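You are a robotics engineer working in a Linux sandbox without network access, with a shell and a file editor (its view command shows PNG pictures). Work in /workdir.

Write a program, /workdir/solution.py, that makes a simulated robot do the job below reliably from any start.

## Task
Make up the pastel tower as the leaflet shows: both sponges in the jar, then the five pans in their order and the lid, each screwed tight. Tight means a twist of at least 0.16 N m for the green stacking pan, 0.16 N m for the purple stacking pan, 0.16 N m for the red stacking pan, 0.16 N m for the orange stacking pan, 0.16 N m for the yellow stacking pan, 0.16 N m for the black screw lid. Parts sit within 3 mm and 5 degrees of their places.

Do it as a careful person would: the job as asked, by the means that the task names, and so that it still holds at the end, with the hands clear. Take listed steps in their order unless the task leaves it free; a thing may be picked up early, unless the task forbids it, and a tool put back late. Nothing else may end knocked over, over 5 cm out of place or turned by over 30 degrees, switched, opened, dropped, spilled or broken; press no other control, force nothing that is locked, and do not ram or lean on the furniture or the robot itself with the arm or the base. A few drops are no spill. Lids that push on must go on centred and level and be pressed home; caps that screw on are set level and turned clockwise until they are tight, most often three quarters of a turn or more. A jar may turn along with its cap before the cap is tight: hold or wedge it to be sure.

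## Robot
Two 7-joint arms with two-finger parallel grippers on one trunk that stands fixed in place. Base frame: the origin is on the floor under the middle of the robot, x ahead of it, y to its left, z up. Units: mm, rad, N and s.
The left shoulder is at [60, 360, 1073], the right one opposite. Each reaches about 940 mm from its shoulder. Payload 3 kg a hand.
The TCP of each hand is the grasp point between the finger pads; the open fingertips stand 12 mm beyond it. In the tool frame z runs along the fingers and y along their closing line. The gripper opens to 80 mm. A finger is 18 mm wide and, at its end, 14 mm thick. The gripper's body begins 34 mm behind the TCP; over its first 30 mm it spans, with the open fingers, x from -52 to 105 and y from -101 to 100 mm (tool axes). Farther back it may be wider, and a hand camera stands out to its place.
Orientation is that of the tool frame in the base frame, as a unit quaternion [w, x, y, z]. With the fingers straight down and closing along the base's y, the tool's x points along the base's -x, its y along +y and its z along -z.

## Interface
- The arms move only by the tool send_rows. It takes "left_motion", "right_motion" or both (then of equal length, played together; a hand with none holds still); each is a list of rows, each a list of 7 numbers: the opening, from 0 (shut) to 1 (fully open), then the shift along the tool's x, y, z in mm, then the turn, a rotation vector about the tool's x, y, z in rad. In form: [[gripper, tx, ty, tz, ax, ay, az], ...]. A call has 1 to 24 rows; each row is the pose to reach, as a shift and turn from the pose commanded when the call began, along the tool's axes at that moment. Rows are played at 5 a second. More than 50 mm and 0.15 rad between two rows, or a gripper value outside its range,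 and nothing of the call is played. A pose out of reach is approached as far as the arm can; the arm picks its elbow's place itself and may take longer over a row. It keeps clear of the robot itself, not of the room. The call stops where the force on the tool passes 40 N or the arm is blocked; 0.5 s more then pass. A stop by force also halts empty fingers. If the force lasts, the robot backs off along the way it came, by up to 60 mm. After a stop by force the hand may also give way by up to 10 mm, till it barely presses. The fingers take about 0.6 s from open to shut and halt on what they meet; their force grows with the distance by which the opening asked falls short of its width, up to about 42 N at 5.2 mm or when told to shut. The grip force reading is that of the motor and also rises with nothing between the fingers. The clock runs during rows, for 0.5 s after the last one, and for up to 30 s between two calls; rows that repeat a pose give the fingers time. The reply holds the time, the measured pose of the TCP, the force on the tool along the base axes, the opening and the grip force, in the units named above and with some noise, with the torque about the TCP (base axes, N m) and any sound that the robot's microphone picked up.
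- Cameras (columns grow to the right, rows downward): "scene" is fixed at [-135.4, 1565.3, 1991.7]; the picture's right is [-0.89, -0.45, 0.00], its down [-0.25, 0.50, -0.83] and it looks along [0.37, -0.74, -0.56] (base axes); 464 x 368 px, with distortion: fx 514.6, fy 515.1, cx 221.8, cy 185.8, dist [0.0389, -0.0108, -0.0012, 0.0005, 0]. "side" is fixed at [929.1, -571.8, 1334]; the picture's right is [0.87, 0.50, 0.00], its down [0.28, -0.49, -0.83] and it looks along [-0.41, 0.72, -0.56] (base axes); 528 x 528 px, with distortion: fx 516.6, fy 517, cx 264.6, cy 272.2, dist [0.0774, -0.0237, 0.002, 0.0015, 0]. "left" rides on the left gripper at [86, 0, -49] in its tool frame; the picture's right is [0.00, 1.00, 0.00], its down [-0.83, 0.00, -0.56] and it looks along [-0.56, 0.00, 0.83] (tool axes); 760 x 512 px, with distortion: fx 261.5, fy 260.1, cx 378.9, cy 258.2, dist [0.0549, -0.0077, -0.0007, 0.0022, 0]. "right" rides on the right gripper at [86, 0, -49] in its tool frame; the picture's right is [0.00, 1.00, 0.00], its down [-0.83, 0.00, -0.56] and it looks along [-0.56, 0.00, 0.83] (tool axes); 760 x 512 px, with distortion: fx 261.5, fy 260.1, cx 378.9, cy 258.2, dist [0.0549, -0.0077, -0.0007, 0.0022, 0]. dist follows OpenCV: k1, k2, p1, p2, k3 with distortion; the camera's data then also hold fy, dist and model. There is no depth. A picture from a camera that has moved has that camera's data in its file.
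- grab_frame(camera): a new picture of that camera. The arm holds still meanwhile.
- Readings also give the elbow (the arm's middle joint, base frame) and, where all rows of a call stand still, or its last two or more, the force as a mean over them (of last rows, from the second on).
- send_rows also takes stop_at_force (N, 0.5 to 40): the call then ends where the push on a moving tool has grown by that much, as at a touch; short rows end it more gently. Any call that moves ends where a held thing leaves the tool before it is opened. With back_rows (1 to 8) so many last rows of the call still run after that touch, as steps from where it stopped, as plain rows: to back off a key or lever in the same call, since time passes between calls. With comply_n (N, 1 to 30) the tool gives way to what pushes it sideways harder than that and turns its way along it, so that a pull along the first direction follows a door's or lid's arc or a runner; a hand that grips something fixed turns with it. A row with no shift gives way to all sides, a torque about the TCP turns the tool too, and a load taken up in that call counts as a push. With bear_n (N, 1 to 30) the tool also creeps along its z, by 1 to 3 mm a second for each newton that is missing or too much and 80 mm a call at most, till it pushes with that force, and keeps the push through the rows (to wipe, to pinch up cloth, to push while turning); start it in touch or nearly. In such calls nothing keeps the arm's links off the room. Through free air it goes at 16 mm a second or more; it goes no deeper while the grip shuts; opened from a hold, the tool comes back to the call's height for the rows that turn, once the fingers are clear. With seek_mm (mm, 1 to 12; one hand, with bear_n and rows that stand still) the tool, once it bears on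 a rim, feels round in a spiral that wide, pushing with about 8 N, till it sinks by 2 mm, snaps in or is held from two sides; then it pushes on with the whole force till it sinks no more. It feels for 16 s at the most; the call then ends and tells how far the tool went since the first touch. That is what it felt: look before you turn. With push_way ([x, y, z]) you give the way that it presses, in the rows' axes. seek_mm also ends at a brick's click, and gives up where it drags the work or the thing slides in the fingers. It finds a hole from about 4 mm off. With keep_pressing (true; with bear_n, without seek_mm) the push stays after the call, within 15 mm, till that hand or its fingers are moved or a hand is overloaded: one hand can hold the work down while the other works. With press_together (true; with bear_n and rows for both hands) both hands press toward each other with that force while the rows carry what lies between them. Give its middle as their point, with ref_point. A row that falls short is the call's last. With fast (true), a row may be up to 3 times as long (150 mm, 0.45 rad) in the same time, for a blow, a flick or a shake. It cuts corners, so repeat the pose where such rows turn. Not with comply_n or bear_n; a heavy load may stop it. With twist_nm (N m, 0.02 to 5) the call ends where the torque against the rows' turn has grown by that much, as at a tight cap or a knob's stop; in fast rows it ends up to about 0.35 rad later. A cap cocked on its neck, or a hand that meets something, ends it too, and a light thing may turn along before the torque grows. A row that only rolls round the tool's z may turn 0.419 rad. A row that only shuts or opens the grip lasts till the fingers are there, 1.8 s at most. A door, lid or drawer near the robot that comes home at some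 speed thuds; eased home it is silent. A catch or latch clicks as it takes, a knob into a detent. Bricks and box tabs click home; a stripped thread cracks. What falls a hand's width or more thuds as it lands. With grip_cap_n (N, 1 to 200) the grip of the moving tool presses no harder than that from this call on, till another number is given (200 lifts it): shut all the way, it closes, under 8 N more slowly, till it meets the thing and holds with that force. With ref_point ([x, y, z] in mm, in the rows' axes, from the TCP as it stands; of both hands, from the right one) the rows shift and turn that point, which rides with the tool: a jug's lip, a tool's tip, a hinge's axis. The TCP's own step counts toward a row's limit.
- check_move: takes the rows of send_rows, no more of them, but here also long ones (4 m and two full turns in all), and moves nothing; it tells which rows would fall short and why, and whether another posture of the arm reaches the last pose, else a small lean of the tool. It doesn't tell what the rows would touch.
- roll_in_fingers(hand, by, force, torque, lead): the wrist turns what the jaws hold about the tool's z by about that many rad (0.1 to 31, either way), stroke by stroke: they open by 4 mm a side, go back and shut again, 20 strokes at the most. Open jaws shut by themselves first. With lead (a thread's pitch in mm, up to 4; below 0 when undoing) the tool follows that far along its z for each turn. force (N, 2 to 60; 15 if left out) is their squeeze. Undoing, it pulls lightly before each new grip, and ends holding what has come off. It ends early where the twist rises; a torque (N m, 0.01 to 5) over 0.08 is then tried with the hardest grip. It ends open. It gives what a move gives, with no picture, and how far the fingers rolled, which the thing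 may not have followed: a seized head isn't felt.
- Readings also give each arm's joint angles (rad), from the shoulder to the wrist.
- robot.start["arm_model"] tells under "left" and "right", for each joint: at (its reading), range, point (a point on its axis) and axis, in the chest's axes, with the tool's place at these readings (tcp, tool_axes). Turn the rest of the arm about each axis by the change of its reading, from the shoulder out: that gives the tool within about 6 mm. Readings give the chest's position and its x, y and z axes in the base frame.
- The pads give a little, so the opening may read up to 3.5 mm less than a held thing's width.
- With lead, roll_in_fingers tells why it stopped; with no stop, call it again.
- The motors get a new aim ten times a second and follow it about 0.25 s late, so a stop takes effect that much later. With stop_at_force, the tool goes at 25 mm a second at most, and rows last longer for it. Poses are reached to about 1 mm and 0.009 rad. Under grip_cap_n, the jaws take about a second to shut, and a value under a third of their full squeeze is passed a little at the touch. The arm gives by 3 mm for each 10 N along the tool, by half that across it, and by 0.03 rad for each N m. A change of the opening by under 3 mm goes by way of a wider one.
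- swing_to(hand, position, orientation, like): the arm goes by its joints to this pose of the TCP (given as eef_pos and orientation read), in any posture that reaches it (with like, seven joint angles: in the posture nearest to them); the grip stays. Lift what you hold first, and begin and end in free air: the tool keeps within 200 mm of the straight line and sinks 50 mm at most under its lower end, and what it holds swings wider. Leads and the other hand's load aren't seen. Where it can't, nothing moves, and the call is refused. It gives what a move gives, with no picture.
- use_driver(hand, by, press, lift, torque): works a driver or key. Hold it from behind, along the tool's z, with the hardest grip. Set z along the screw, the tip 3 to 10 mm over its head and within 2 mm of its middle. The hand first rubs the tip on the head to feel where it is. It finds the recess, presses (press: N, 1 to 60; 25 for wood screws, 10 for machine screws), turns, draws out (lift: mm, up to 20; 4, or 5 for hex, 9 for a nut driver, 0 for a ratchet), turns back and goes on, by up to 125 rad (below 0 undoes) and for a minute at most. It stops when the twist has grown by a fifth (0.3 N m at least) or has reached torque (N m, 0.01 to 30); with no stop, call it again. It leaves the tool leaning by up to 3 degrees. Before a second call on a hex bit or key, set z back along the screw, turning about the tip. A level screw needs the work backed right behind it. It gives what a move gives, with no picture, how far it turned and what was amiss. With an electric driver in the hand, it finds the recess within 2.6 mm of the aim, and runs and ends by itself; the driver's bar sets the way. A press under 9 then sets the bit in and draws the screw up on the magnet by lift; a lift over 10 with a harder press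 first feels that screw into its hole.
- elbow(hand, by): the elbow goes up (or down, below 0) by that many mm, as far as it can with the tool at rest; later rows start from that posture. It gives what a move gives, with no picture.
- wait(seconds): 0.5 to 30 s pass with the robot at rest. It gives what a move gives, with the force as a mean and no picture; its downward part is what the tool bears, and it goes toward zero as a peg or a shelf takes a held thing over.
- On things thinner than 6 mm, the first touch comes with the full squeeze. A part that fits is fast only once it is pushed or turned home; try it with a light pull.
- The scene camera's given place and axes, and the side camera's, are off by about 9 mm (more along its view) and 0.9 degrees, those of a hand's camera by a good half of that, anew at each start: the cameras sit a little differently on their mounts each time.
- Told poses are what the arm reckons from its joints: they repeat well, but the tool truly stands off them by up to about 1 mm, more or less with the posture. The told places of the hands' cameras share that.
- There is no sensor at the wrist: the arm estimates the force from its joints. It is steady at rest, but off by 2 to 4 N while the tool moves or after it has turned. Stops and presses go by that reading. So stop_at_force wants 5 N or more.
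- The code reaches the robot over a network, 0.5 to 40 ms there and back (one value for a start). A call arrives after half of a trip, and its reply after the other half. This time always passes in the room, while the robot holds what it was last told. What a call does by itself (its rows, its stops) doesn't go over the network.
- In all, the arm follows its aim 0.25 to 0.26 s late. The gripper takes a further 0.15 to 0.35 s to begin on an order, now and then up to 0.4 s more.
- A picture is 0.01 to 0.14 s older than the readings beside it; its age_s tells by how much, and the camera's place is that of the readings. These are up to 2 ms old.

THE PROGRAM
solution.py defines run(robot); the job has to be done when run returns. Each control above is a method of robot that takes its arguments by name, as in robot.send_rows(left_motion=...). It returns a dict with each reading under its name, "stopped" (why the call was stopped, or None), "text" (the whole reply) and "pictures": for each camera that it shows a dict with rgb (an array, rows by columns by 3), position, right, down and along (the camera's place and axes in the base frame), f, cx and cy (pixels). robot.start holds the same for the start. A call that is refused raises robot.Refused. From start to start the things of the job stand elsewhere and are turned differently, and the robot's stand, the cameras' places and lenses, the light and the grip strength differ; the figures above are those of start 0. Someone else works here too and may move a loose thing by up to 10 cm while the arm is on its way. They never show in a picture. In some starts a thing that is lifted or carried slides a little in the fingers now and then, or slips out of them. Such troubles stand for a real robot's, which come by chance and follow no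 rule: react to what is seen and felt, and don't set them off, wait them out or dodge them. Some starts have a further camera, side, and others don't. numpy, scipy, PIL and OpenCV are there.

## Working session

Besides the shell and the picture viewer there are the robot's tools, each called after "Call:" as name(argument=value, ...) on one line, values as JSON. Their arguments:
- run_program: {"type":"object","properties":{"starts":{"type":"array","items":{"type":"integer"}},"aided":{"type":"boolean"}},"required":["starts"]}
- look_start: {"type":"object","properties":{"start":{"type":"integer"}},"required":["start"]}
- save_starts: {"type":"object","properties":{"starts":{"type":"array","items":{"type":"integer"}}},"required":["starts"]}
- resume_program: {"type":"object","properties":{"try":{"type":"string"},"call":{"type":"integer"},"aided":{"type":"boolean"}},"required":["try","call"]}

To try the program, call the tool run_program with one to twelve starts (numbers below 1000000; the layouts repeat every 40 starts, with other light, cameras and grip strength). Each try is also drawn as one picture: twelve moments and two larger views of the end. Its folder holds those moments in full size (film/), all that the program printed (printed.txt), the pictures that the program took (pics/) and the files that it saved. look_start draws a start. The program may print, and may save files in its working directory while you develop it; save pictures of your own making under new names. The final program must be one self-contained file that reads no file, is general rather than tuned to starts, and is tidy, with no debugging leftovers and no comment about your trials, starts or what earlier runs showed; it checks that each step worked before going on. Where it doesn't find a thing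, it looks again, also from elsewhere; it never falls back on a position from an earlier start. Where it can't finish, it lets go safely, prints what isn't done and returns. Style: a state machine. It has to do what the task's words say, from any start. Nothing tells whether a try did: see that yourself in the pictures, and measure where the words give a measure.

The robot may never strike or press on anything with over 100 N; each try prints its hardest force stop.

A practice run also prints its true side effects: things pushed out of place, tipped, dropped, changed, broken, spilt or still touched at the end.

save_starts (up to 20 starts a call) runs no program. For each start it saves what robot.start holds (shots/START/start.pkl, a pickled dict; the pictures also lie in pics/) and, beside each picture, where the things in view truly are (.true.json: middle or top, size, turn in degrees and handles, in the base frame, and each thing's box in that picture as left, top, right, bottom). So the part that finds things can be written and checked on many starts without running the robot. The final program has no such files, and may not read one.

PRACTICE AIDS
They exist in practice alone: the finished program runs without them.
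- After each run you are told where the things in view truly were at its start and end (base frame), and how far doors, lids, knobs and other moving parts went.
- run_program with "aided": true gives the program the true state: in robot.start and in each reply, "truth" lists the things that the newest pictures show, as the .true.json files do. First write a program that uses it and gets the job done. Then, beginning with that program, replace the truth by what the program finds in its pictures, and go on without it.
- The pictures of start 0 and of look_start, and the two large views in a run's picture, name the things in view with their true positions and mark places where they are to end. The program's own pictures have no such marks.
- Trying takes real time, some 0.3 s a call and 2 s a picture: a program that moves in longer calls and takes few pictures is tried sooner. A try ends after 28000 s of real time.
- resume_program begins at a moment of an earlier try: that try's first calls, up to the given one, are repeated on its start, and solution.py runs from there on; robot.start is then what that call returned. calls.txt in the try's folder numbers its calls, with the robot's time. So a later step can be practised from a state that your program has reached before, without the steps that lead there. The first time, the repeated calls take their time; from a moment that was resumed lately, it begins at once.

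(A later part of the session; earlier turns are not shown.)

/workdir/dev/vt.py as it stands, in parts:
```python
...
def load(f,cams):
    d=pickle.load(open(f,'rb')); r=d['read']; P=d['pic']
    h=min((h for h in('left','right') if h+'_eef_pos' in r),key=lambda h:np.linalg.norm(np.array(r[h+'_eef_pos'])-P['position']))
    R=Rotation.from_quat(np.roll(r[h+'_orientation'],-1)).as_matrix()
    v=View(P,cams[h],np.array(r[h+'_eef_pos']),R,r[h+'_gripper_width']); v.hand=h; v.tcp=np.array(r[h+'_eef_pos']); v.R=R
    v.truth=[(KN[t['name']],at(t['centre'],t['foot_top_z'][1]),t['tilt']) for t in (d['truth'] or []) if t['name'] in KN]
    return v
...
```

```bash
cd /workdir && python - <<'E'
import pickle,glob,numpy as np
np.set_printoptions(precision=2,suppress=True,linewidth=200)
for s in (0,27,7):
  print(s)
  for f in sorted(glob.glob(f'runs/015_start{s}/0*.pkl')):
    if 'tighten' not in f and 'bring' not in f: continue
    d=pickle.load(open(f,'rb')); r=d['read']
    print(f[-18:], 'L',np.array(r['left_joint angles'])[[0,1,2,6]],'R',np.array(r['right_joint angles'])[[0,1,2,6]])
E
grep -n -B3 -A1 "SETBACK" runs/015_start27/log.txt | cut -c1-230 | head -60
```

```text
0
rt0/0055_bring.pkl L [ 1.12  0.71 -0.55  0.38] R [-0.42 -0.62  0.15 -0.35]
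rt0/0069_bring.pkl L [ 1.12  0.71 -0.54  0.38] R [-0.42 -0.62  0.15 -0.35]
rt0/0082_bring.pkl L [ 1.12  0.71 -0.54  0.37] R [-0.42 -0.62  0.15 -0.35]
rt0/0094_bring.pkl L [ 1.11  0.71 -0.54  0.38] R [-0.42 -0.62  0.15 -0.35]
rt0/0106_bring.pkl L [ 1.1   0.7  -0.52  0.4 ] R [-0.42 -0.62  0.15 -0.35]
rt0/0120_bring.pkl L [ 1.09  0.7  -0.51  0.4 ] R [-0.42 -0.62  0.15 -0.35]
rt0/0141_bring.pkl L [ 1.07  0.69 -0.48  0.37] R [-0.41 -0.62  0.15 -0.35]
rt0/0153_bring.pkl L [ 1.07  0.69 -0.48  0.41] R [-0.41 -0.62  0.15 -0.35]
rt0/0175_bring.pkl L [ 0.57 -0.85 -0.8   0.25] R [-0.08  0.68  0.68 -0.96]
rt0/0189_bring.pkl L [ 0.57 -0.85 -0.8   0.25] R [-0.08  0.69  0.68 -0.97]
0/0203_tighten.pkl L [ 0.57 -0.85 -0.8   0.25] R [-0.23  0.78  0.85 -2.54]
0/0219_tighten.pkl L [ 0.57 -0.85 -0.8   0.25] R [ 0.66  0.53 -0.11  1.77]
rt0/0229_bring.pkl L [ 1.17  0.71 -0.59  0.52] R [ 0.27 -0.7  -0.53  0.05]
0/0243_tighten.pkl L [ 1.01  0.65 -0.41  0.23] R [ 0.27 -0.7  -0.53  0.05]
0/0260_tighten.pkl L [ 0.28  0.64  0.41 -3.2 ] R [ 0.27 -0.7  -0.53  0.05]
rt0/0272_bring.pkl L [-0.42 -0.61  0.16 -0.36] R [ 0.87  0.5  -0.33 -1.51]
0/0285_tighten.pkl L [-0.42 -0.61  0.16 -0.36] R [ 0.64  0.48 -0.09 -3.08]
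0/0301_tighten.pkl L [-0.42 -0.61  0.16 -0.36] R [ 1.45  0.78 -0.99  1.34]
rt0/0311_bring.pkl L [0.31 0.6  0.38 0.88] R [ 2.22  0.75 -2.5  -0.65]
0/0323_tighten.pkl L [0.29 0.6  0.41 0.77] R [ 2.22  0.75 -2.5  -0.65]
0/0339_tighten.pkl L [-0.22  0.92  1.06 -2.89] R [ 2.22  0.75 -2.5  -0.65]
rt0/0350_bring.pkl L [0.24 0.58 0.46 0.9 ] R [ 2.22  0.75 -2.5  -0.65]
0/0360_tighten.pkl L [0.24 0.58 0.47 0.79] R [ 2.21  0.75 -2.5  -0.66]
0/0376_tighten.pkl L [-0.24  0.91  1.09 -2.89] R [ 2.21  0.75 -2.49 -0.66]
rt0/0387_bring.pkl L [-2.5   0.9   2.29  0.29] R [ 2.61 -0.99 -1.84 -0.85]
27
t27/0057_bring.pkl L [ 0.21 -0.68 -0.46  0.02] R [0.33 1.01 0.5  0.8 ]
t27/0071_bring.pkl L [ 0.21 -0.68 -0.46  0.02] R [0.34 1.01 0.49 0.91]
t27/0085_bring.pkl L [ 0.21 -0.68 -0.46  0.02] R [0.34 0.99 0.47 0.9 ]
t27/0099_bring.pkl L [ 0.21 -0.68 -0.46  0.02] R [0.36 0.99 0.45 0.9 ]
t27/0120_bring.pkl L [ 0.54  0.62 -0.14 -0.  ] R [-0.39 -0.61  0.13 -0.33]
t27/0142_bring.pkl L [ 0.17 -0.66 -0.43 -0.02] R [ 0.43  0.96  0.34 -1.2 ]
7/0153_tighten.pkl L [ 0.17 -0.66 -0.43 -0.02] R [ 0.28  1.04  0.59 -2.78]
7/0172_tighten.pkl L [ 0.17 -0.66 -0.43 -0.02] R [ 0.84  0.93 -0.27  1.72]
t27/0183_bring.pkl L [ 0.17 -0.66 -0.43 -0.02] R [ 0.45  0.92  0.3  -1.22]
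7/0195_tighten.pkl L [ 0.17 -0.66 -0.43 -0.02] R [ 0.27  0.98  0.58 -2.79]
7/0211_tighten.pkl L [ 0.17 -0.66 -0.43 -0.02] R [ 0.86  0.89 -0.29  1.72]
t27/0222_bring.pkl L [ 0.17 -0.66 -0.43 -0.02] R [ 0.48  0.87  0.24 -1.26]
7/0233_tighten.pkl L [ 0.17 -0.66 -0.42 -0.02] R [ 0.3   0.92  0.51 -2.79]
7/0250_tighten.pkl L [ 0.17 -0.66 -0.42 -0.02] R [ 0.92  0.86 -0.38  1.68]
t27/0261_bring.pkl L [ 0.67  0.55 -0.26 -0.05] R [ 0.52 -0.81 -0.74  0.22]
7/0275_tighten.pkl L [ 0.76  0.56 -0.36  1.05] R [ 0.52 -0.81 -0.74  0.22]
7/0289_tighten.pkl L [-0.13  0.61  0.62 -3.11] R [ 0.51 -0.81 -0.74  0.22]
t27/0348_bring.pkl L [ 0.7   0.53 -0.29  0.38] R [ 0.51 -0.81 -0.74  0.21]
7/0361_tighten.pkl L [ 0.62  0.51 -0.2   0.71] R [ 0.5  -0.81 -0.73  0.21]
7/0377_tighten.pkl L [-0.16  0.6   0.66 -3.11] R [ 0.5  -0.81 -0.73  0.21]
t27/0398_bring.pkl L [-0.72 -0.67  0.45 -0.53] R [ 1.06  0.86 -0.58 -1.58]
7/0410_tighten.pkl L [-0.72 -0.67  0.45 -0.52] R [ 0.85  0.79 -0.27 -3.15]
7/0424_tighten.pkl L [-0.72 -0.67  0.45 -0.52] R [ 0.91  0.81 -0.36 -3.18]
7
rt7/0075_bring.pkl L [ 0.55 -0.84 -0.78  0.23] R [-0.1   0.74  0.69  0.85]
rt7/0087_bring.pkl L [ 0.55 -0.84 -0.78  0.23] R [-0.07  0.72  0.66  0.96]
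rt7/0108_bring.pkl L [ 0.55 -0.83 -0.78  0.23] R [-0.07  0.73  0.66  0.82]
rt7/0121_bring.pkl L [ 0.55 -0.83 -0.78  0.23] R [-0.05  0.71  0.62  0.94]
rt7/0134_bring.pkl L [ 0.54 -0.83 -0.78  0.23] R [-0.04  0.71  0.62  0.93]
rt7/0155_bring.pkl L [ 0.54 -0.83 -0.78  0.23] R [-0.26  0.87  0.89 -0.86]
7/0167_tighten.pkl L [ 0.54 -0.83 -0.78  0.23] R [-0.3   0.92  0.96 -2.51]
7/0181_tighten.pkl L [ 0.54 -0.83 -0.77  0.23] R [0.46 0.59 0.07 1.89]
rt7/0191_bring.pkl L [ 1.07  0.77 -0.54  0.91] R [ 0.06 -0.63 -0.33 -0.09]
7/0202_tighten.pkl L [ 0.83  0.69 -0.24 -0.02] R [ 0.06 -0.63 -0.33 -0.09]
7/0218_tighten.pkl L [ 0.19  0.74  0.5  -3.15] R [ 0.06 -0.63 -0.33 -0.09]
rt7/0230_bring.pkl L [-0.49 -0.62  0.23 -0.39] R [ 0.56  0.54 -0.04 -1.43]
7/0243_tighten.pkl L [-0.49 -0.62  0.23 -0.39] R [ 0.36  0.54  0.18 -2.88]
7/0258_tighten.pkl L [-0.49 -0.62  0.23 -0.39] R [ 1.23  0.7  -0.79  1.46]
rt7/0269_bring.pkl L [0.13 0.72 0.59 0.95] R [ 0.78 -1.04 -0.95  0.41]
7/0283_tighten.pkl L [0.14 0.7  0.57 0.87] R [ 0.78 -1.04 -0.95  0.41]
7/0298_tighten.pkl L [-0.23  1.02  1.12 -2.88] R [ 0.78 -1.04 -0.95  0.41]
rt7/0309_bring.pkl L [0.14 0.67 0.57 0.84] R [ 0.78 -1.03 -0.95  0.41]
7/0320_tighten.pkl L [0.18 0.66 0.53 0.92] R [ 0.78 -1.03 -0.95  0.41]
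7/0334_tighten.pkl L [-0.25  1.    1.15 -2.88] R [ 0.78 -1.03 -0.95  0.41]
rt7/0346_bring.pkl L [-2.51  0.9   2.29  0.29] R [ 2.64 -1.04 -1.84 -0.76]
rt7/0360_bring.pkl L [-2.51  0.9   2.29  0.29] R [ 2.64 -1.05 -1.84 -0.79]
403-  292 l t527.8 n4 [859.7  10.3 779. ] y159 F[6.4 1.9 1.8] Tz0.08 w69.9 g0.0  
404-  293 l t530.0 n8 [864.5   7.8 773.5] y159 F[-1.4  2.3 -0.9] Tz-0.21 w69.9 g0.1  ['the left forearm leant on something, up to 38 N', 'hardest press of base, trunk or arm so far: 38 N']
405-  294 l t530.7 n2 [865.7   7.4 776.3] y159 F[-1.   2.2 -0.8] Tz-0.11 w30.0 g0.1 stopped in row 1 (left hand): the arm was blocked (forearm on something outside); the commanded pose is now the measured one ['the left forearm le
406:!! SETBACK stopped in row 1 (left hand): the arm was blocked (forearm on something outside); the commanded pose is now the measured one
407-== recover done=6 rt=562 
--
431-  312 l t561.1 n3 [859.6   9.9 779.4] y159 F[-1.8  0.9  1.4] Tz0.0 w69.7 g0.2  ['hardest press of base, trunk or arm so far: 43 N']
432-  313 l t563.2 n8 [863.8   7.6 772.5] y159 F[ 0.2  1.5 -2.5] Tz-0.11 w69.7 g0.1  ['the left forearm leant on something, up to 35 N', 'hardest press of base, trunk or arm so far: 43 N']
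433-  314 l t564.9 n2 [863.6   8.5 774.4] y159 F[-0.3 -0.3 11.9] Tz0.02 w0.0 g30.1  ['the left forearm leant on something, up to 37 N', 'hardest press of base, trunk or arm so far: 43 N']
434:!! SETBACK the yellow pan is not in the hand
435-== recover done=6 rt=591 
--
566-  409 r t746.6 n17 [645.9  91.6 907.1] y-149 F[1.3 0.2 0.6] Tz-0.14 w40.0 g0.1  ['hardest press of base, trunk or arm so far: 43 N']
567-  410 look jar [645.0, 90.0, 757.0] y133 t0 | spo [645.0, 92.0, 765.0] y33 t0 | spo [644.0, 90.0, 751.0] y-82 t0 | gre [645.0, 90.0, 778.0] y31 t0 | pur [645.0, 90.0, 792.0] y118 t0 | red [645.0, 90.0, 806.0] y74 t0 | ora [645
568-     fit lid 644.90 89.76 851.3 swell 0.59 sup 0.61
569:!! SETBACK the tower is not where it was
570-== recover done=7 rt=814 
--
587-  423 r t771.1 n6 [646.8  91.2 907.2] y-149 F[-0.2  0.8  0.9] Tz-0.11 w39.7 g0.0  ['hardest press of base, trunk or arm so far: 43 N']
588-  424 look jar [645.0, 90.0, 757.0] y133 t0 | spo [645.0, 92.0, 765.0] y33 t0 | spo [644.0, 90.0, 751.0] y-82 t0 | gre [645.0, 90.0, 778.0] y31 t0 | pur [645.0, 90.0, 792.0] y118 t0 | red [645.0, 90.0, 806.0] y74 t0 | ora [645
589-     fit lid 644.96 89.82 851.3 swell 0.47 sup 0.62
590:!! SETBACK the tower is not where it was
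591-== recover done=7 rt=845 
--
606-== tighten done=7 rt=866 
607-  436 r t793.9 n22 [625.   25.9 929.3] y-179 F[ 0.4 -0.7  1. ] Tz0.05 w39.4 g0.0  ['hardest press of base, trunk or arm so far: 43 N']
608-  437 r t794.8 n6 [631.4  46.4 923.4] y-170 F[0.2 0.8 1.8] Tz-0.04 w39.4 g0.1  ['right hand out of reach, approached as far as the arm can: row 2 (row 2: joint 1 at its end (1 is at the shoulder); short by 14.0 mm and 0.105 ra
609:!! SETBACK the right hand fell short of its pose
610-== recover done=7 rt=871 
611-  438 r t795.7 n2 [631.6  46.3 923.3] y-170 F[0.4 0.1 1.4] Tz-0.05 w39.4 g0.0  ['hardest press of base, trunk or arm so far: 43 N']
612-  439 r t796.5 n2 [632.2  45.8 927.2] y-170 F[ 0.8 -0.8  1.5] Tz-0.15 w39.4 g0.0  ['right hand out of reach, approached as far as the arm can: row 1 (row 1: joint 1 at its end (1 is at the shoulder); short by 11.0 mm and 0.017
613:!! SETBACK the right hand fell short of its pose
614-== recover done=7 rt=872 
615-  440 r t797.4 n2 [632.2  45.8 927.3] y-170 F[ 0.9 -0.7  1.4] Tz-0.15 w39.4 g0.0  ['hardest press of base, trunk or arm so far: 43 N']
616-  441 r t798.1 n2 [632.6  45.3 931.6] y-170 F[ 0.  -1.1  0.5] Tz-0.08 w39.4 g0.0  ['right hand out of reach, approached as far as the arm can: row 1 (row 1: joint 1 at its end (1 is at the shoulder); short by 11.0 mm and 0.017
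617:!! SETBACK the right hand fell short of its pose
618-== recover done=7 rt=874 
619-  442 r t799.1 n2 [632.6  45.2 931.4] y-170 F[-0.1 -0.5  0.6] Tz-0.07 w39.4 g0.1  ['hardest press of base, trunk or arm so far: 43 N']
620-  443 r t799.8 n2 [632.6  43.8 935.3] y-170 F[-1.1 -0.2  0.2] Tz-0.05 w39.4 g0.0  ['right hand out of reach, approached as far as the arm can: row 1 (row 1: joint 1 at its end (1 is at the shoulder); short by 11.0 mm and 0.017
621:!! SETBACK the right hand fell short of its pose
622-== recover done=7 rt=875 
623-  444 r t800.7 n2 [632.8  43.7 935.2] y-170 F[-0.8 -0.3 -0.2] Tz-0.05 w39.4 g0.0  ['hardest press of base, trunk or arm so far: 43 N']
624-  445 r t801.5 n2 [633.6  42.7 938.7] y-171 F[-0.4 -1.   0.6] Tz0.0 w39.4 g0.1  ['right hand out of reach, approached as far as the arm can: row 1 (row 1: joint 1 at its end (1 is at the shoulder); short by 11.0 mm and 0.017 r
625:!! SETBACK the right hand fell short of its pose
626-== recover done=7 rt=877 
627-  446 r t802.4 n2 [633.5  42.9 938.8] y-171 F[-0.1 -1.   0.7] Tz0.02 w39.4 g0.0  ['hardest press of base, trunk or arm so far: 43 N']
628-  447 r t803.3 n2 [632.4  42.  953.1] y-171 F[ 0.5  0.1 -1.8] Tz-0.06 w39.4 g0.0  ['right hand out of reach, approached as far as the arm can: row 2 (row 2: joint 1 at its end (1 is at the shoulder); short by 15.0 mm and 0.017
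629:!! SETBACK the right hand fell short of its pose
630-== recover done=7 rt=878 
631-  448 r t804.3 n2 [632.4  42.  953. ] y-171 F[ 0.4  0.3 -1.8] Tz-0.07 w39.4 g0.1  ['hardest press of base, trunk or arm so far: 43 N']
632-  449 r t805.0 n2 [633.4  39.4 959. ] y-171 F[-2.5 -0.9  0.5] Tz-0.05 w39.4 g0.1  ['right hand out of reach, approached as far as the arm can: row 1 (row 1: joint 1 at its end (1 is at the shoulder); short by 9.0 mm and 0.0 ra
633:!! SETBACK the right hand fell short of its pose
634-== recover done=7 rt=879 
635-  450 r t805.9 n2 [633.4  39.7 959. ] y-171 F[-2.5 -0.6  0.6] Tz-0.06 w39.4 g0.0  ['hardest press of base, trunk or arm so far: 43 N']
636-  451 r t806.7 n2 [634.2  39.2 967. ] y-171 F[-1.1 -0.8  0.3] Tz-0.18 w39.4 g0.1  ['right hand out of reach, approached as far as the arm can: row 1 (row 1: joint 1 at its end (1 is at the shoulder); short by 8.0 mm and 0.0 ra
637:!! SETBACK the right hand fell short of its pose
638-== recover done=7 rt=881 
639-  452 r t807.6 n2 [634.1  39.  967. ] y-171 F[-1.1 -0.5 -0.3] Tz-0.12 w39.4 g0.1  ['hardest press of base, trunk or arm so far: 43 N']
640-  453 r t808.3 n2 [634.6  37.3 974.2] y-171 F[ 0.6 -0.4  0.9] Tz-0.07 w39.4 g0.0  ['right hand out of reach, approached as far as the arm can: row 1 (row 1: joint 1 at its end (1 is at the shoulder); short by 8.0 mm and 0.0 ra
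641:!! SETBACK the right hand fell short of its pose
```

```bash
cd /workdir && n=$(grep -n -m1 "SETBACK" runs/015_start7/log.txt | cut -d: -f1); sed -n $((n-40)),$((n+14))p runs/015_start7/log.txt | cut -c1-220 | sed 's/the force on the tool changed by as much as was asked.*/touch/'
```

```text
  23 r t52.5 n14 [517.   50.9 860.1] y42 F[ 0.6  1.1 -1.2] Tz-0.27 w79.6 g0.1  
  24 look ora [518.0, 50.0, 750.0] y31 t0
  25 r t56.2 n16 [516.5  50.7 821.9] y128 F[-0.4  2.1 -2.2] Tz-0.04 w79.6 g0.1  
  26 look ora [518.0, 50.0, 750.0] y31 t0
  27 r t61.9 n20 [ 389.7 -449.7 1030. ] y-0 F[ 0.1  2.1 -0.8] Tz-0.15 w79.6 g0.1  
  28 l t66.5 n20 [514.8  50.8 820.1] y-120 F[ 2.6 -5.6 -0.7] Tz0.13 w80.0 g0.0  
  29 look ora [518.0, 50.0, 750.0] y31 t0
  30 l t67.2 n1 [514.6  51.  835.3] y-120 F[ 2.9 -4.3 -2.2] Tz0.14 w80.0 g0.0  
  31 l t70.6 n14 [517.8  50.9 859.3] y-34 F[ 0.5 -1.5 -2.2] Tz-0.01 w80.0 g0.1  
  32 look ora [518.0, 50.0, 750.0] y31 t0
  33 l t74.4 n16 [517.5  50.5 821.8] y52 F[-1.5 -0.9 -2.1] Tz-0.03 w80.0 g0.1  
  34 look ora [518.0, 50.0, 750.0] y31 t0
== choose done=0 rt=109 
== pick done=0 rt=109 right jar [651.2 -27.9] yaw1 tilt0.0 room35.8
  35 l t78.9 n13 [ 388.5  449.4 1029.8] y0 F[-2.  -1.4 -0.4] Tz0.03 w80.0 g0.0  
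  36 r t82.6 n16 [651.9 -29.4 807.7] y0 F[-0.5  1.2  0.3] Tz0.09 w79.6 g0.0  
  37 look jar [652.0, -29.0, 757.0] y-151 t0
     fit jar 652.04 -28.14 774.0 swell 0.04 sup 0.90
  38 r t83.9 n3 [651.5 -28.2 793.7] y1 F[-0.8  1.7  1.7] Tz0.08 w69.5 g0.1  
  39 r t85.1 n3 [652.7 -27.8 794.1] y0 F[-1.7  1.9  1.4] Tz-0.02 w69.5 g0.1  
  40 r t86.2 n3 [651.8 -28.1 794. ] y1 F[-0.6  1.9  0.8] Tz-0.14 w69.5 g0.0  
  41 r t88.7 n10 [651.8 -27.8 761.5] y1 F[ 1.5 -1.5  0.8] Tz0.18 w69.5 g0.1  
  42 r t90.6 n2 [651.8 -27.8 761.6] y1 F[ 1.3 -1.5  0.6] Tz0.15 w54.6 g38.7  
== move_tower done=0 rt=125 
  43 r t92.7 n8 [619.5 -40.  771.2] y1 F[ 0.8 -1.4 -0.2] Tz0.17 w54.6 g38.5  
  44 r t94.9 n8 [619.6 -39.8 761.7] y1 F[-0.8  0.3  3.3] Tz0.05 w54.6 g39.3  
  45 r t96.6 n2 [619.6 -39.9 761.7] y1 F[ 0.1  0.1 -0.4] Tz0.01 w66.6 g0.1  
  46 r t97.7 n2 [619.9 -40.2 805. ] y1 F[ 0.5  1.4 -1.2] Tz-0.19 w66.6 g0.1  
== choose done=0 rt=131 
== pick done=0 rt=132 right sponge [ 409.5 -120.4] yaw-3 tilt0.0 room33.3
  47 r t98.8 n1 [619.5 -41.  834.2] y1 F[-0.3  0.  -2.1] Tz0.04 w66.6 g0.1  
  48 r t101.1 n9 [ 409.7 -119.   808.1] y-3 F[ 1.   0.4 -0.8] Tz-0.01 w79.6 g0.0  
  49 look spo [410.0, -121.0, 747.0] y-51 t0
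     fit sponge 409.90 -120.86 754.0 swell -0.09 sup 0.92
     fit sponge 409.90 -120.86 754.0 swell -0.09 sup 0.92
  50 r t102.6 n4 [ 409.9 -121.6  774.3] y-3 F[ 0.6  0.7 -0.8] Tz-0.03 w52.5 g0.1  
  51 r t103.7 n3 [ 410.5 -120.3  774.2] y-3 F[ 0.6  0.4 -0.2] Tz-0.09 w52.5 g0.1  
  52 r t104.9 n3 [ 409.4 -120.6  773.5] y-3 F[ 0.7  0.5 -0.6] Tz-0.05 w52.5 g0.2  
  53 r t106.6 n6 [ 409.7 -121.1  758.9] y-3 F[-0.4 -0.6  1.1] Tz0.15 w52.5 g0.1  
  54 r t110.8 n2 [ 409.7 -121.1  759. ] y-3 F[-0.6 -0.7  0.8] Tz0.21 w0.0 g13.8  
!! SETBACK the sponge is not in the hand
== recover done=0 rt=144 
  55 r t111.7 n2 [ 409.7 -121.1  759. ] y-3 F[-0.7 -0.8  0.7] Tz0.19 w0.0 g14.3  
  56 r t112.6 n2 [ 409.3 -121.4  788.7] y-3 F[-1.5  0.  -0.7] Tz-0.21 w0.0 g14.0  
== search done=0 rt=146 
  57 r t114.1 n4 [ 409.2 -121.7  929.9] y-3 F[-0.8 -0.7 -0.9] Tz-0.11 w0.0 g14.3  
  58 r t116.5 n9 [ 520.2 -240.5 1090.5] y0 F[-2.1 -0.6 -0.2] Tz0.06 w0.0 g13.8  
  59 look 
  60 r t118.5 n7 [ 640.5 -198.7 1090.3] y-29 F[-0.7 -0.5  0.3] Tz0.16 w79.8 g0.1  
  61 look lid [652.0, -177.0, 746.0] y-76 t0
  62 r t121.2 n11 [ 539.6  -20.8 1060.7] y29 F[-0.6  0.5  0.3] Tz-0.11 w79.8 g0.0  
  63 look spo [550.0, -52.0, 747.0] y-62 t0
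  64 r t123.8 n10 [ 500.2 -330.1 1039.8] y12 F[-0.5 -0.7 -0.5] Tz0.11 w79.8 g0.1  
  65 look 
== calibrate done=0 rt=164 
```

View /workdir/runs/015_start7/film.png

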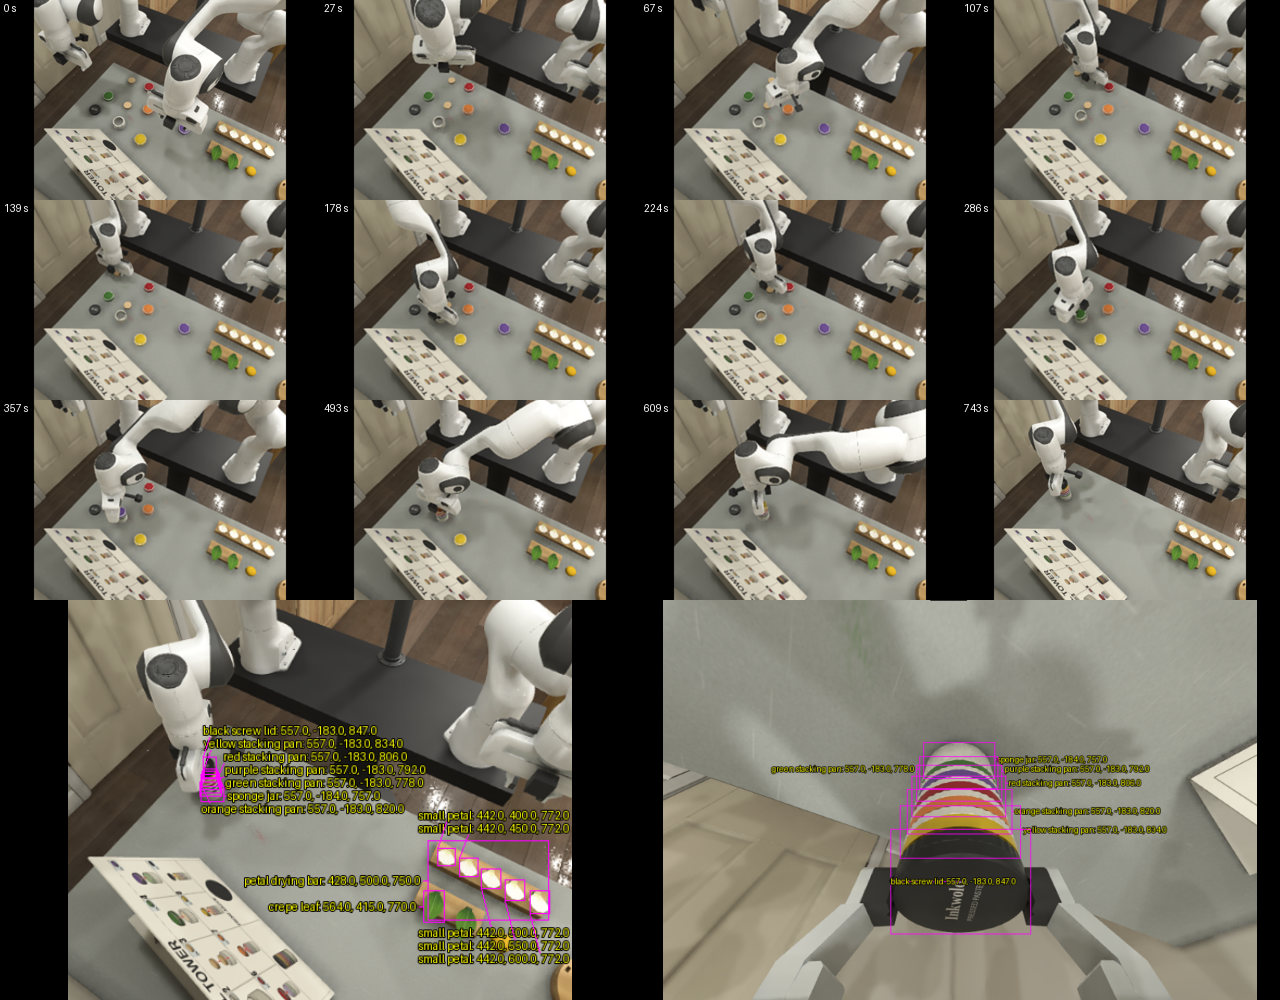

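```bash
cd /workdir && for s in 11 0 27 7; do stat -c '%y %n' runs/015_start$s/0004_survey.pkl runs/015_start$s/log.txt runs/015_start$s/film.png; done; nproc; free -g | head -2; sed -n 394,404p runs/015_start27/log.txt | cut -c1-200; ls runs/015_start27/film
```

```text
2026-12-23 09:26:42.130475113 +0000 runs/015_start11/0004_survey.pkl
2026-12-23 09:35:51.066308388 +0000 runs/015_start11/log.txt
1970-01-01 00:00:00.000000000 +0000 runs/015_start11/film.png
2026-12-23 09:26:44.872995295 +0000 runs/015_start0/0004_survey.pkl
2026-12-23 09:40:33.826320315 +0000 runs/015_start0/log.txt
1970-01-01 00:00:00.000000000 +0000 runs/015_start0/film.png
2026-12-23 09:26:42.573571360 +0000 runs/015_start27/0004_survey.pkl
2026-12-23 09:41:34.238322863 +0000 runs/015_start27/log.txt
1970-01-01 00:00:00.000000000 +0000 runs/015_start27/film.png
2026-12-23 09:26:41.364880735 +0000 runs/015_start7/0004_survey.pkl
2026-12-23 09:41:37.102322984 +0000 runs/015_start7/log.txt
1970-01-01 00:00:00.000000000 +0000 runs/015_start7/film.png
2
               total        used        free      shared  buff/cache   available
Mem:               3           0           3           0           0           3
  288 l t523.5 n3 [643.9  91.1 886.4] y141 F[6.2 1.9 1.5] Tz0.39 w40.0 g0.2  
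  289 look jar [647.0, 90.0, 757.0] y-49 t0 | spo [647.0, 89.0, 765.0] y-149 t0 | spo [647.0, 91.0, 751.0] y97 t0 | gre [647.0, 90.0, 778.0] y-150 t0 | pur [647.0, 90.0, 792.0] y-63 t0 | red [647.0, 9
     fit orange pan 646.43 89.94 830.0 swell 0.10 sup 1.00
== choose done=6 rt=555 
== pick done=6 rt=555 left yellow pan [860.   10.3] yaw-201 tilt0.62 room15.5
  290 l t526.4 n11 [860.2  10.1 805.7] y158 F[5.6 1.8 2.1] Tz0.07 w79.9 g0.1  
  291 look yel [860.0, 10.0, 750.0] y161 t0
     fit yellow pan 859.85 10.49 759.7 swell -0.00 sup 1.00
     fit yellow pan 859.85 10.49 759.7 swell -0.00 sup 1.00
  292 l t527.8 n4 [859.7  10.3 779. ] y159 F[6.4 1.9 1.8] Tz0.08 w69.9 g0.0  
  293 l t530.0 n8 [864.5   7.8 773.5] y159 F[-1.4  2.3 -0.9] Tz-0.21 w69.9 g0.1  ['the left forearm leant on something, up to 38 N', 'hardest press of base, trunk or arm so far: 38 N']
00_0s.png
01_55s.png
02_79s.png
03_118s.png
04_148s.png
05_207s.png
06_260s.png
07_363s.png
08_449s.png
09_622s.png
10_729s.png
11_830s.png
```

View /workdir/runs/015_start27/film.png

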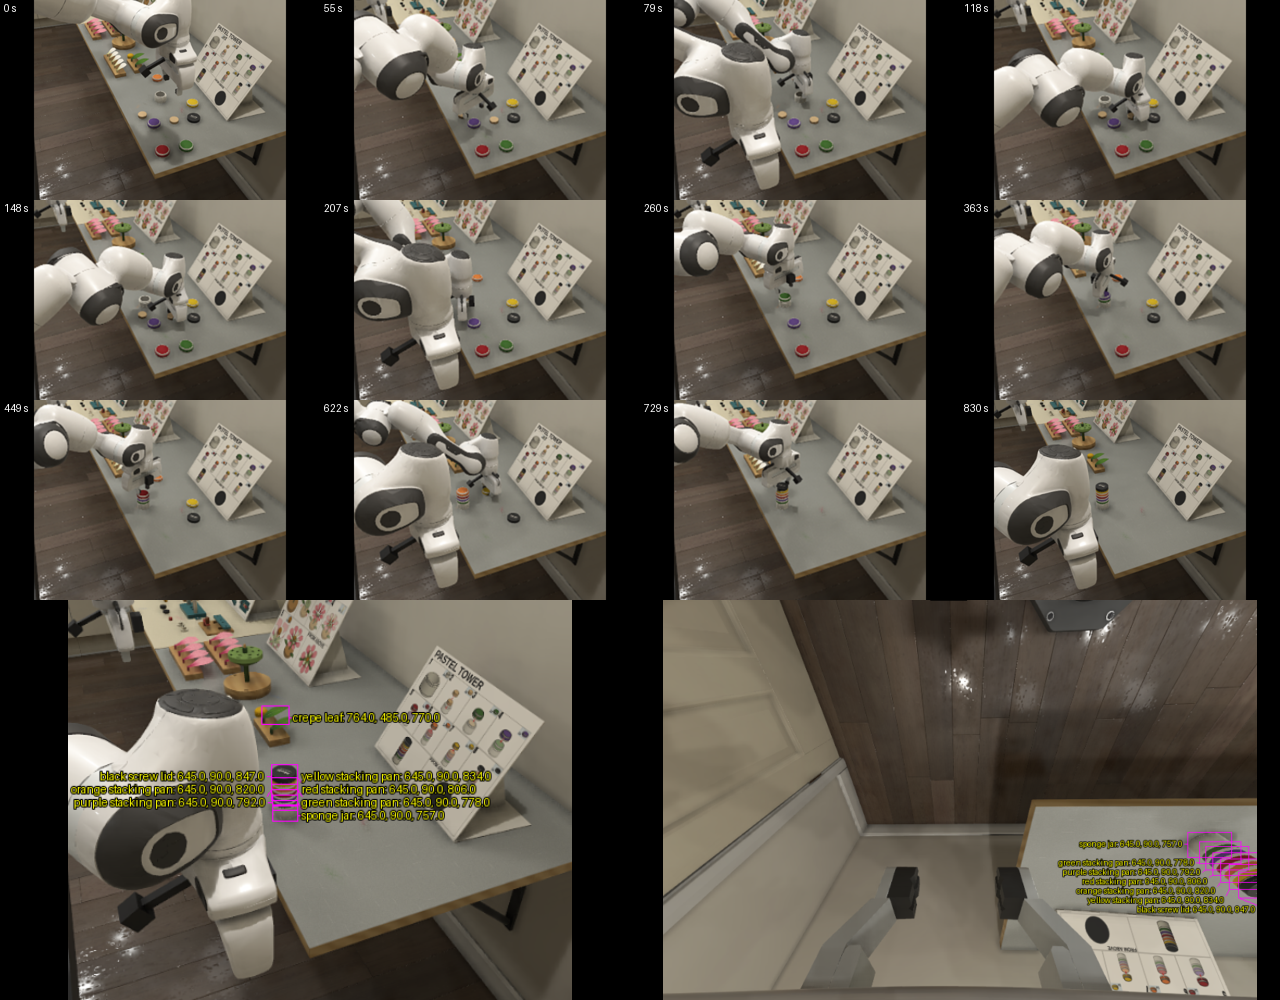

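```bash
cd /workdir && cat > dev/joints.py <<'E'
import pickle,glob,sys,numpy as np
N=['sponge jar','green stacking pan','purple stacking pan','red stacking pan','orange stacking pan','yellow stacking pan','black screw lid']
w=lambda a:(a+180)%360-180
for d in sys.argv[1:]:
    fs=sorted(glob.glob(d+'/0*.pkl')); seq=[]
    for f in fs:
        t=pickle.load(open(f,'rb'))['truth'] or []
        seq.append((f.split('/')[-1],{x['name']:x for x in t}))
    print(d)
    for lo,hi in zip(N,N[1:]):
        r0=None; out=[]
        for f,T in seq:
            if lo in T and hi in T and np.hypot(*np.subtract(T[lo]['centre'],T[hi]['centre'])[:2])<8:
                rel=T[hi]['yaw']-T[lo]['yaw']; dz=T[hi]['centre'][2]-T[lo]['centre'][2]
                if dz>40: r0=rel; out=[]
                elif r0 is not None: out.append(f'{w(rel-r0):.0f}')
        print('  ',hi[:6],' '.join(out))
E
python dev/joints.py runs/015_start*; grep -n "yaw\|rel" runs/014_start11/printed.txt | head -30 | cut -c1-220
```

```text
runs/015_start0
   green  -177 5 5 5 5 5 5 5 5 5 6 6 6 6 6 5 5 5 5 5 5 5 5 5 5
   purple 121 8 8 8 8 7 7 7 7 7 8 7 7 7 7 7 6 6 6 6
   red st -177 9 9 9 9 9 8 8 8 8 8 7 7 7 7
   orange 142 7 7 7 7 7 7 7 7 7
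   yellow 146 7 7 7 7
   black  
runs/015_start11
   green  179 6 6 6 6 6 6 6 6 6 6 6 6
   purple 162 7 7 7 7
   red st 
   orange 
   yellow 
   black  
runs/015_start27
   green  -13 69 69 69 69 28 15 15 15 15 14 8 8 8 8 7 8 8 7 7 7 7 7 8 8 8 8 8 8 8 8 7 7 7 7 7 7 7 7 7 7 7 7 7 7 7 7
   purple -81 14 14 14 14 15 8 8 8 8 8 7 7 8 8 8 8 8 7 7 7 7 7 7 7 7 7 7 7 7 7 7 7 7 7 7 7 7 7 7 7 7
   red st -159 8 8 8 8 8 8 8 7 7 7 7 7 8 8 8 8 8 8 8 8 8 8 8 8 8 8 7 7 7 7 7 7 7 7 7 7
   orange 169 8 8 9 9 9 9 9 8 8 8 8 8 8 8 8 8 8 8 8 8 8 8 8 8 8 8 8 8 8 8 8
   yellow 142 8 8 8 8 8 8 8 8 8 8 8 8 8 8 8
   black  -112 -112 -112 -112 -112 -112 -112 -112 -112 -112
runs/015_start7
   green  -159 12 12 12 12 12 7 7 7 7 8 6 6 6 6 7 7 7 7 7 7 7 7 7 7 7 7 7
   purple 121 8 8 8 8 7 7 7 7 7 7 7 7 7 7 7 7 7 7 7 7 7 7
   red st -159 7 7 7 7 7 7 7 7 7 7 7 7 7 7 7 7 7
   orange 138 7 7 7 7 6 6 6 6 6 6 6 6
   yellow 143 9 9 9 9 9 9 9
   black  
1:grip round   t=14/14 p=[ 698.5 -152.5  758.6] yaw=0 F=[ 0.2 -0.8  0.3] Tz=0.05 w=37.8 gf=9.0 
2:grip round   t=38/40 p=[625.4  45.  757.6] yaw=-0 F=[0.  0.8 0.1] Tz=0.1 w=38.1 gf=9.4 
3:grip green   t=60/66 p=[691.8  12.4 753.5] yaw=0 F=[-0.2 -1.1  0.5] Tz=0.13 w=55.2 gf=24.0 
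7:seat         t=74/83 p=[449.9 269.7 812.5] yaw=240 F=[ 0.  -0.1 -0.2] Tz=0.0 w=0.0 gf=18.5 
9:pressed      t=82/90 p=[450.3 270.1 793.8] yaw=240 F=[ 1.2 -0.9  1.4] Tz=0.07 w=0.0 gf=19.4 
10:run          t=87/93 p=[450.  270.3 792.5] yaw=90 F=[ 1.8 -1.  -0.4] Tz=-0.01 w=0.0 gf=18.3 
11:run          t=91/96 p=[449.9 270.6 791.8] yaw=-61 F=[11.9 -4.3 -2.9] Tz=-0.2 w=0.0 gf=18.7 
13:tips         t=106/112 p=[693.7  13.7 772.2] yaw=128 F=[-0.4  0.3  2. ] Tz=-0.04 w=40.2 gf=0.0 stopped in row 8 (right hand): the force on the to
14:pressed      t=114/123 p=[695.2  14.5 772.2] yaw=128 F=[-7.3 -6.4 33.6] Tz=0.04 w=40.5 gf=0.5 
16:drive        t=114/126 p=[696.9  14.7 772.6] yaw=128 F=[-0.3 -2.2  4.8] Tz=0.05 w=40.2 gf=0.0 stopped in row 2 (right hand): the force on the to
18:drive        t=117/130 p=[696.4  14.8 772.6] yaw=70 F=[ 3.1 -0.3  4.5] Tz=-0.21 w=40.2 gf=0.1 
20:drive        t=120/135 p=[696.6  14.9 772.4] yaw=13 F=[ 7.5 -2.1 -2.2] Tz=-0.16 w=40.2 gf=0.3 
22:grip purple  t=135/152 p=[667.1 138.5 753.5] yaw=-0 F=[ 0.   1.8 -0.7] Tz=0.12 w=54.6 gf=23.9 
23:seat         t=144/169 p=[693.2   6.3 770.5] yaw=77 F=[-0.7  0.   0.4] Tz=0.08 w=54.6 gf=23.4 stopped in row 9 (left hand): the force on the too
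25:pressed      t=148/177 p=[693.4   6.2 770.4] yaw=77 F=[0.  0.3 4.6] Tz=0.06 w=54.6 gf=24.2 
26:run          t=153/184 p=[693.9   5.4 769.4] yaw=-74 F=[ 2.2 -4.2  7.7] Tz=0.03 w=54.6 gf=23.8 
27:run          t=158/193 p=[693.6   5.1 768.5] yaw=-224 F=[ 2.8 -6.7  6.7] Tz=0.02 w=54.6 gf=23.7 
29:tips         t=170/206 p=[693.1   4.6 787.9] yaw=-35 F=[-1.4 -0.2  1.4] Tz=0.05 w=39.6 gf=0.1 stopped in row 6 (left hand): the force on the too
30:pressed      t=177/214 p=[694.9   3.5 787.7] yaw=-35 F=[-10.3   6.1  32.7] Tz=0.03 w=39.6 gf=0.1 
32:drive        t=180/219 p=[695.8   3.4 787.1] yaw=-92 F=[-5.4  1.1 31. ] Tz=0.11 w=39.6 gf=0.1 
34:drive        t=182/223 p=[696.5   2.3 787. ] yaw=-149 F=[-1.3 -4.2 29.5] Tz=0.23 w=39.6 gf=0.1 
36:drive        t=185/227 p=[697.    1.4 787.3] yaw=-206 F=[ 1.7 -6.4 29.4] Tz=0.15 w=39.6 gf=0.0 
38:grip red     t=204/250 p=[ 617.4 -214.7  753.6] yaw=-0 F=[ 7.9 -2.   0.2] Tz=-0.17 w=55.2 gf=23.8 
39:seat         t=219/272 p=[694.6   3.1 785.6] yaw=225 F=[-2.2  0.9  1.2] Tz=0.09 w=54.6 gf=21.8 stopped in row 10 (right hand): the force on the t
41:pressed      t=223/280 p=[695.4   3.3 785.5] yaw=225 F=[-4.   0.1  8.2] Tz=0.05 w=54.6 gf=22.9 
42:run          t=228/289 p=[695.9   3.8 784.5] yaw=74 F=[3.5 0.7 4. ] Tz=-0.12 w=54.6 gf=22.1 
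43:run          t=232/299 p=[695.9   2.6 783.5] yaw=-76 F=[12.6 -5.8  1.6] Tz=-0.33 w=54.6 gf=22.5 
45:tips         t=246/313 p=[696.2   2.3 801.2] yaw=113 F=[-1.  -1.6  0.9] Tz=0.02 w=40.5 gf=0.1 stopped in row 8 (right hand): the force on the to
46:pressed      t=254/322 p=[698.3   3.9 800.5] yaw=113 F=[-8.4 -7.2 33.7] Tz=0.08 w=40.5 gf=0.0 
48:drive        t=256/327 p=[699.    4.3 800.2] yaw=56 F=[-5.9 -6.  30.2] Tz=0.08 w=40.5 gf=0.0 
```

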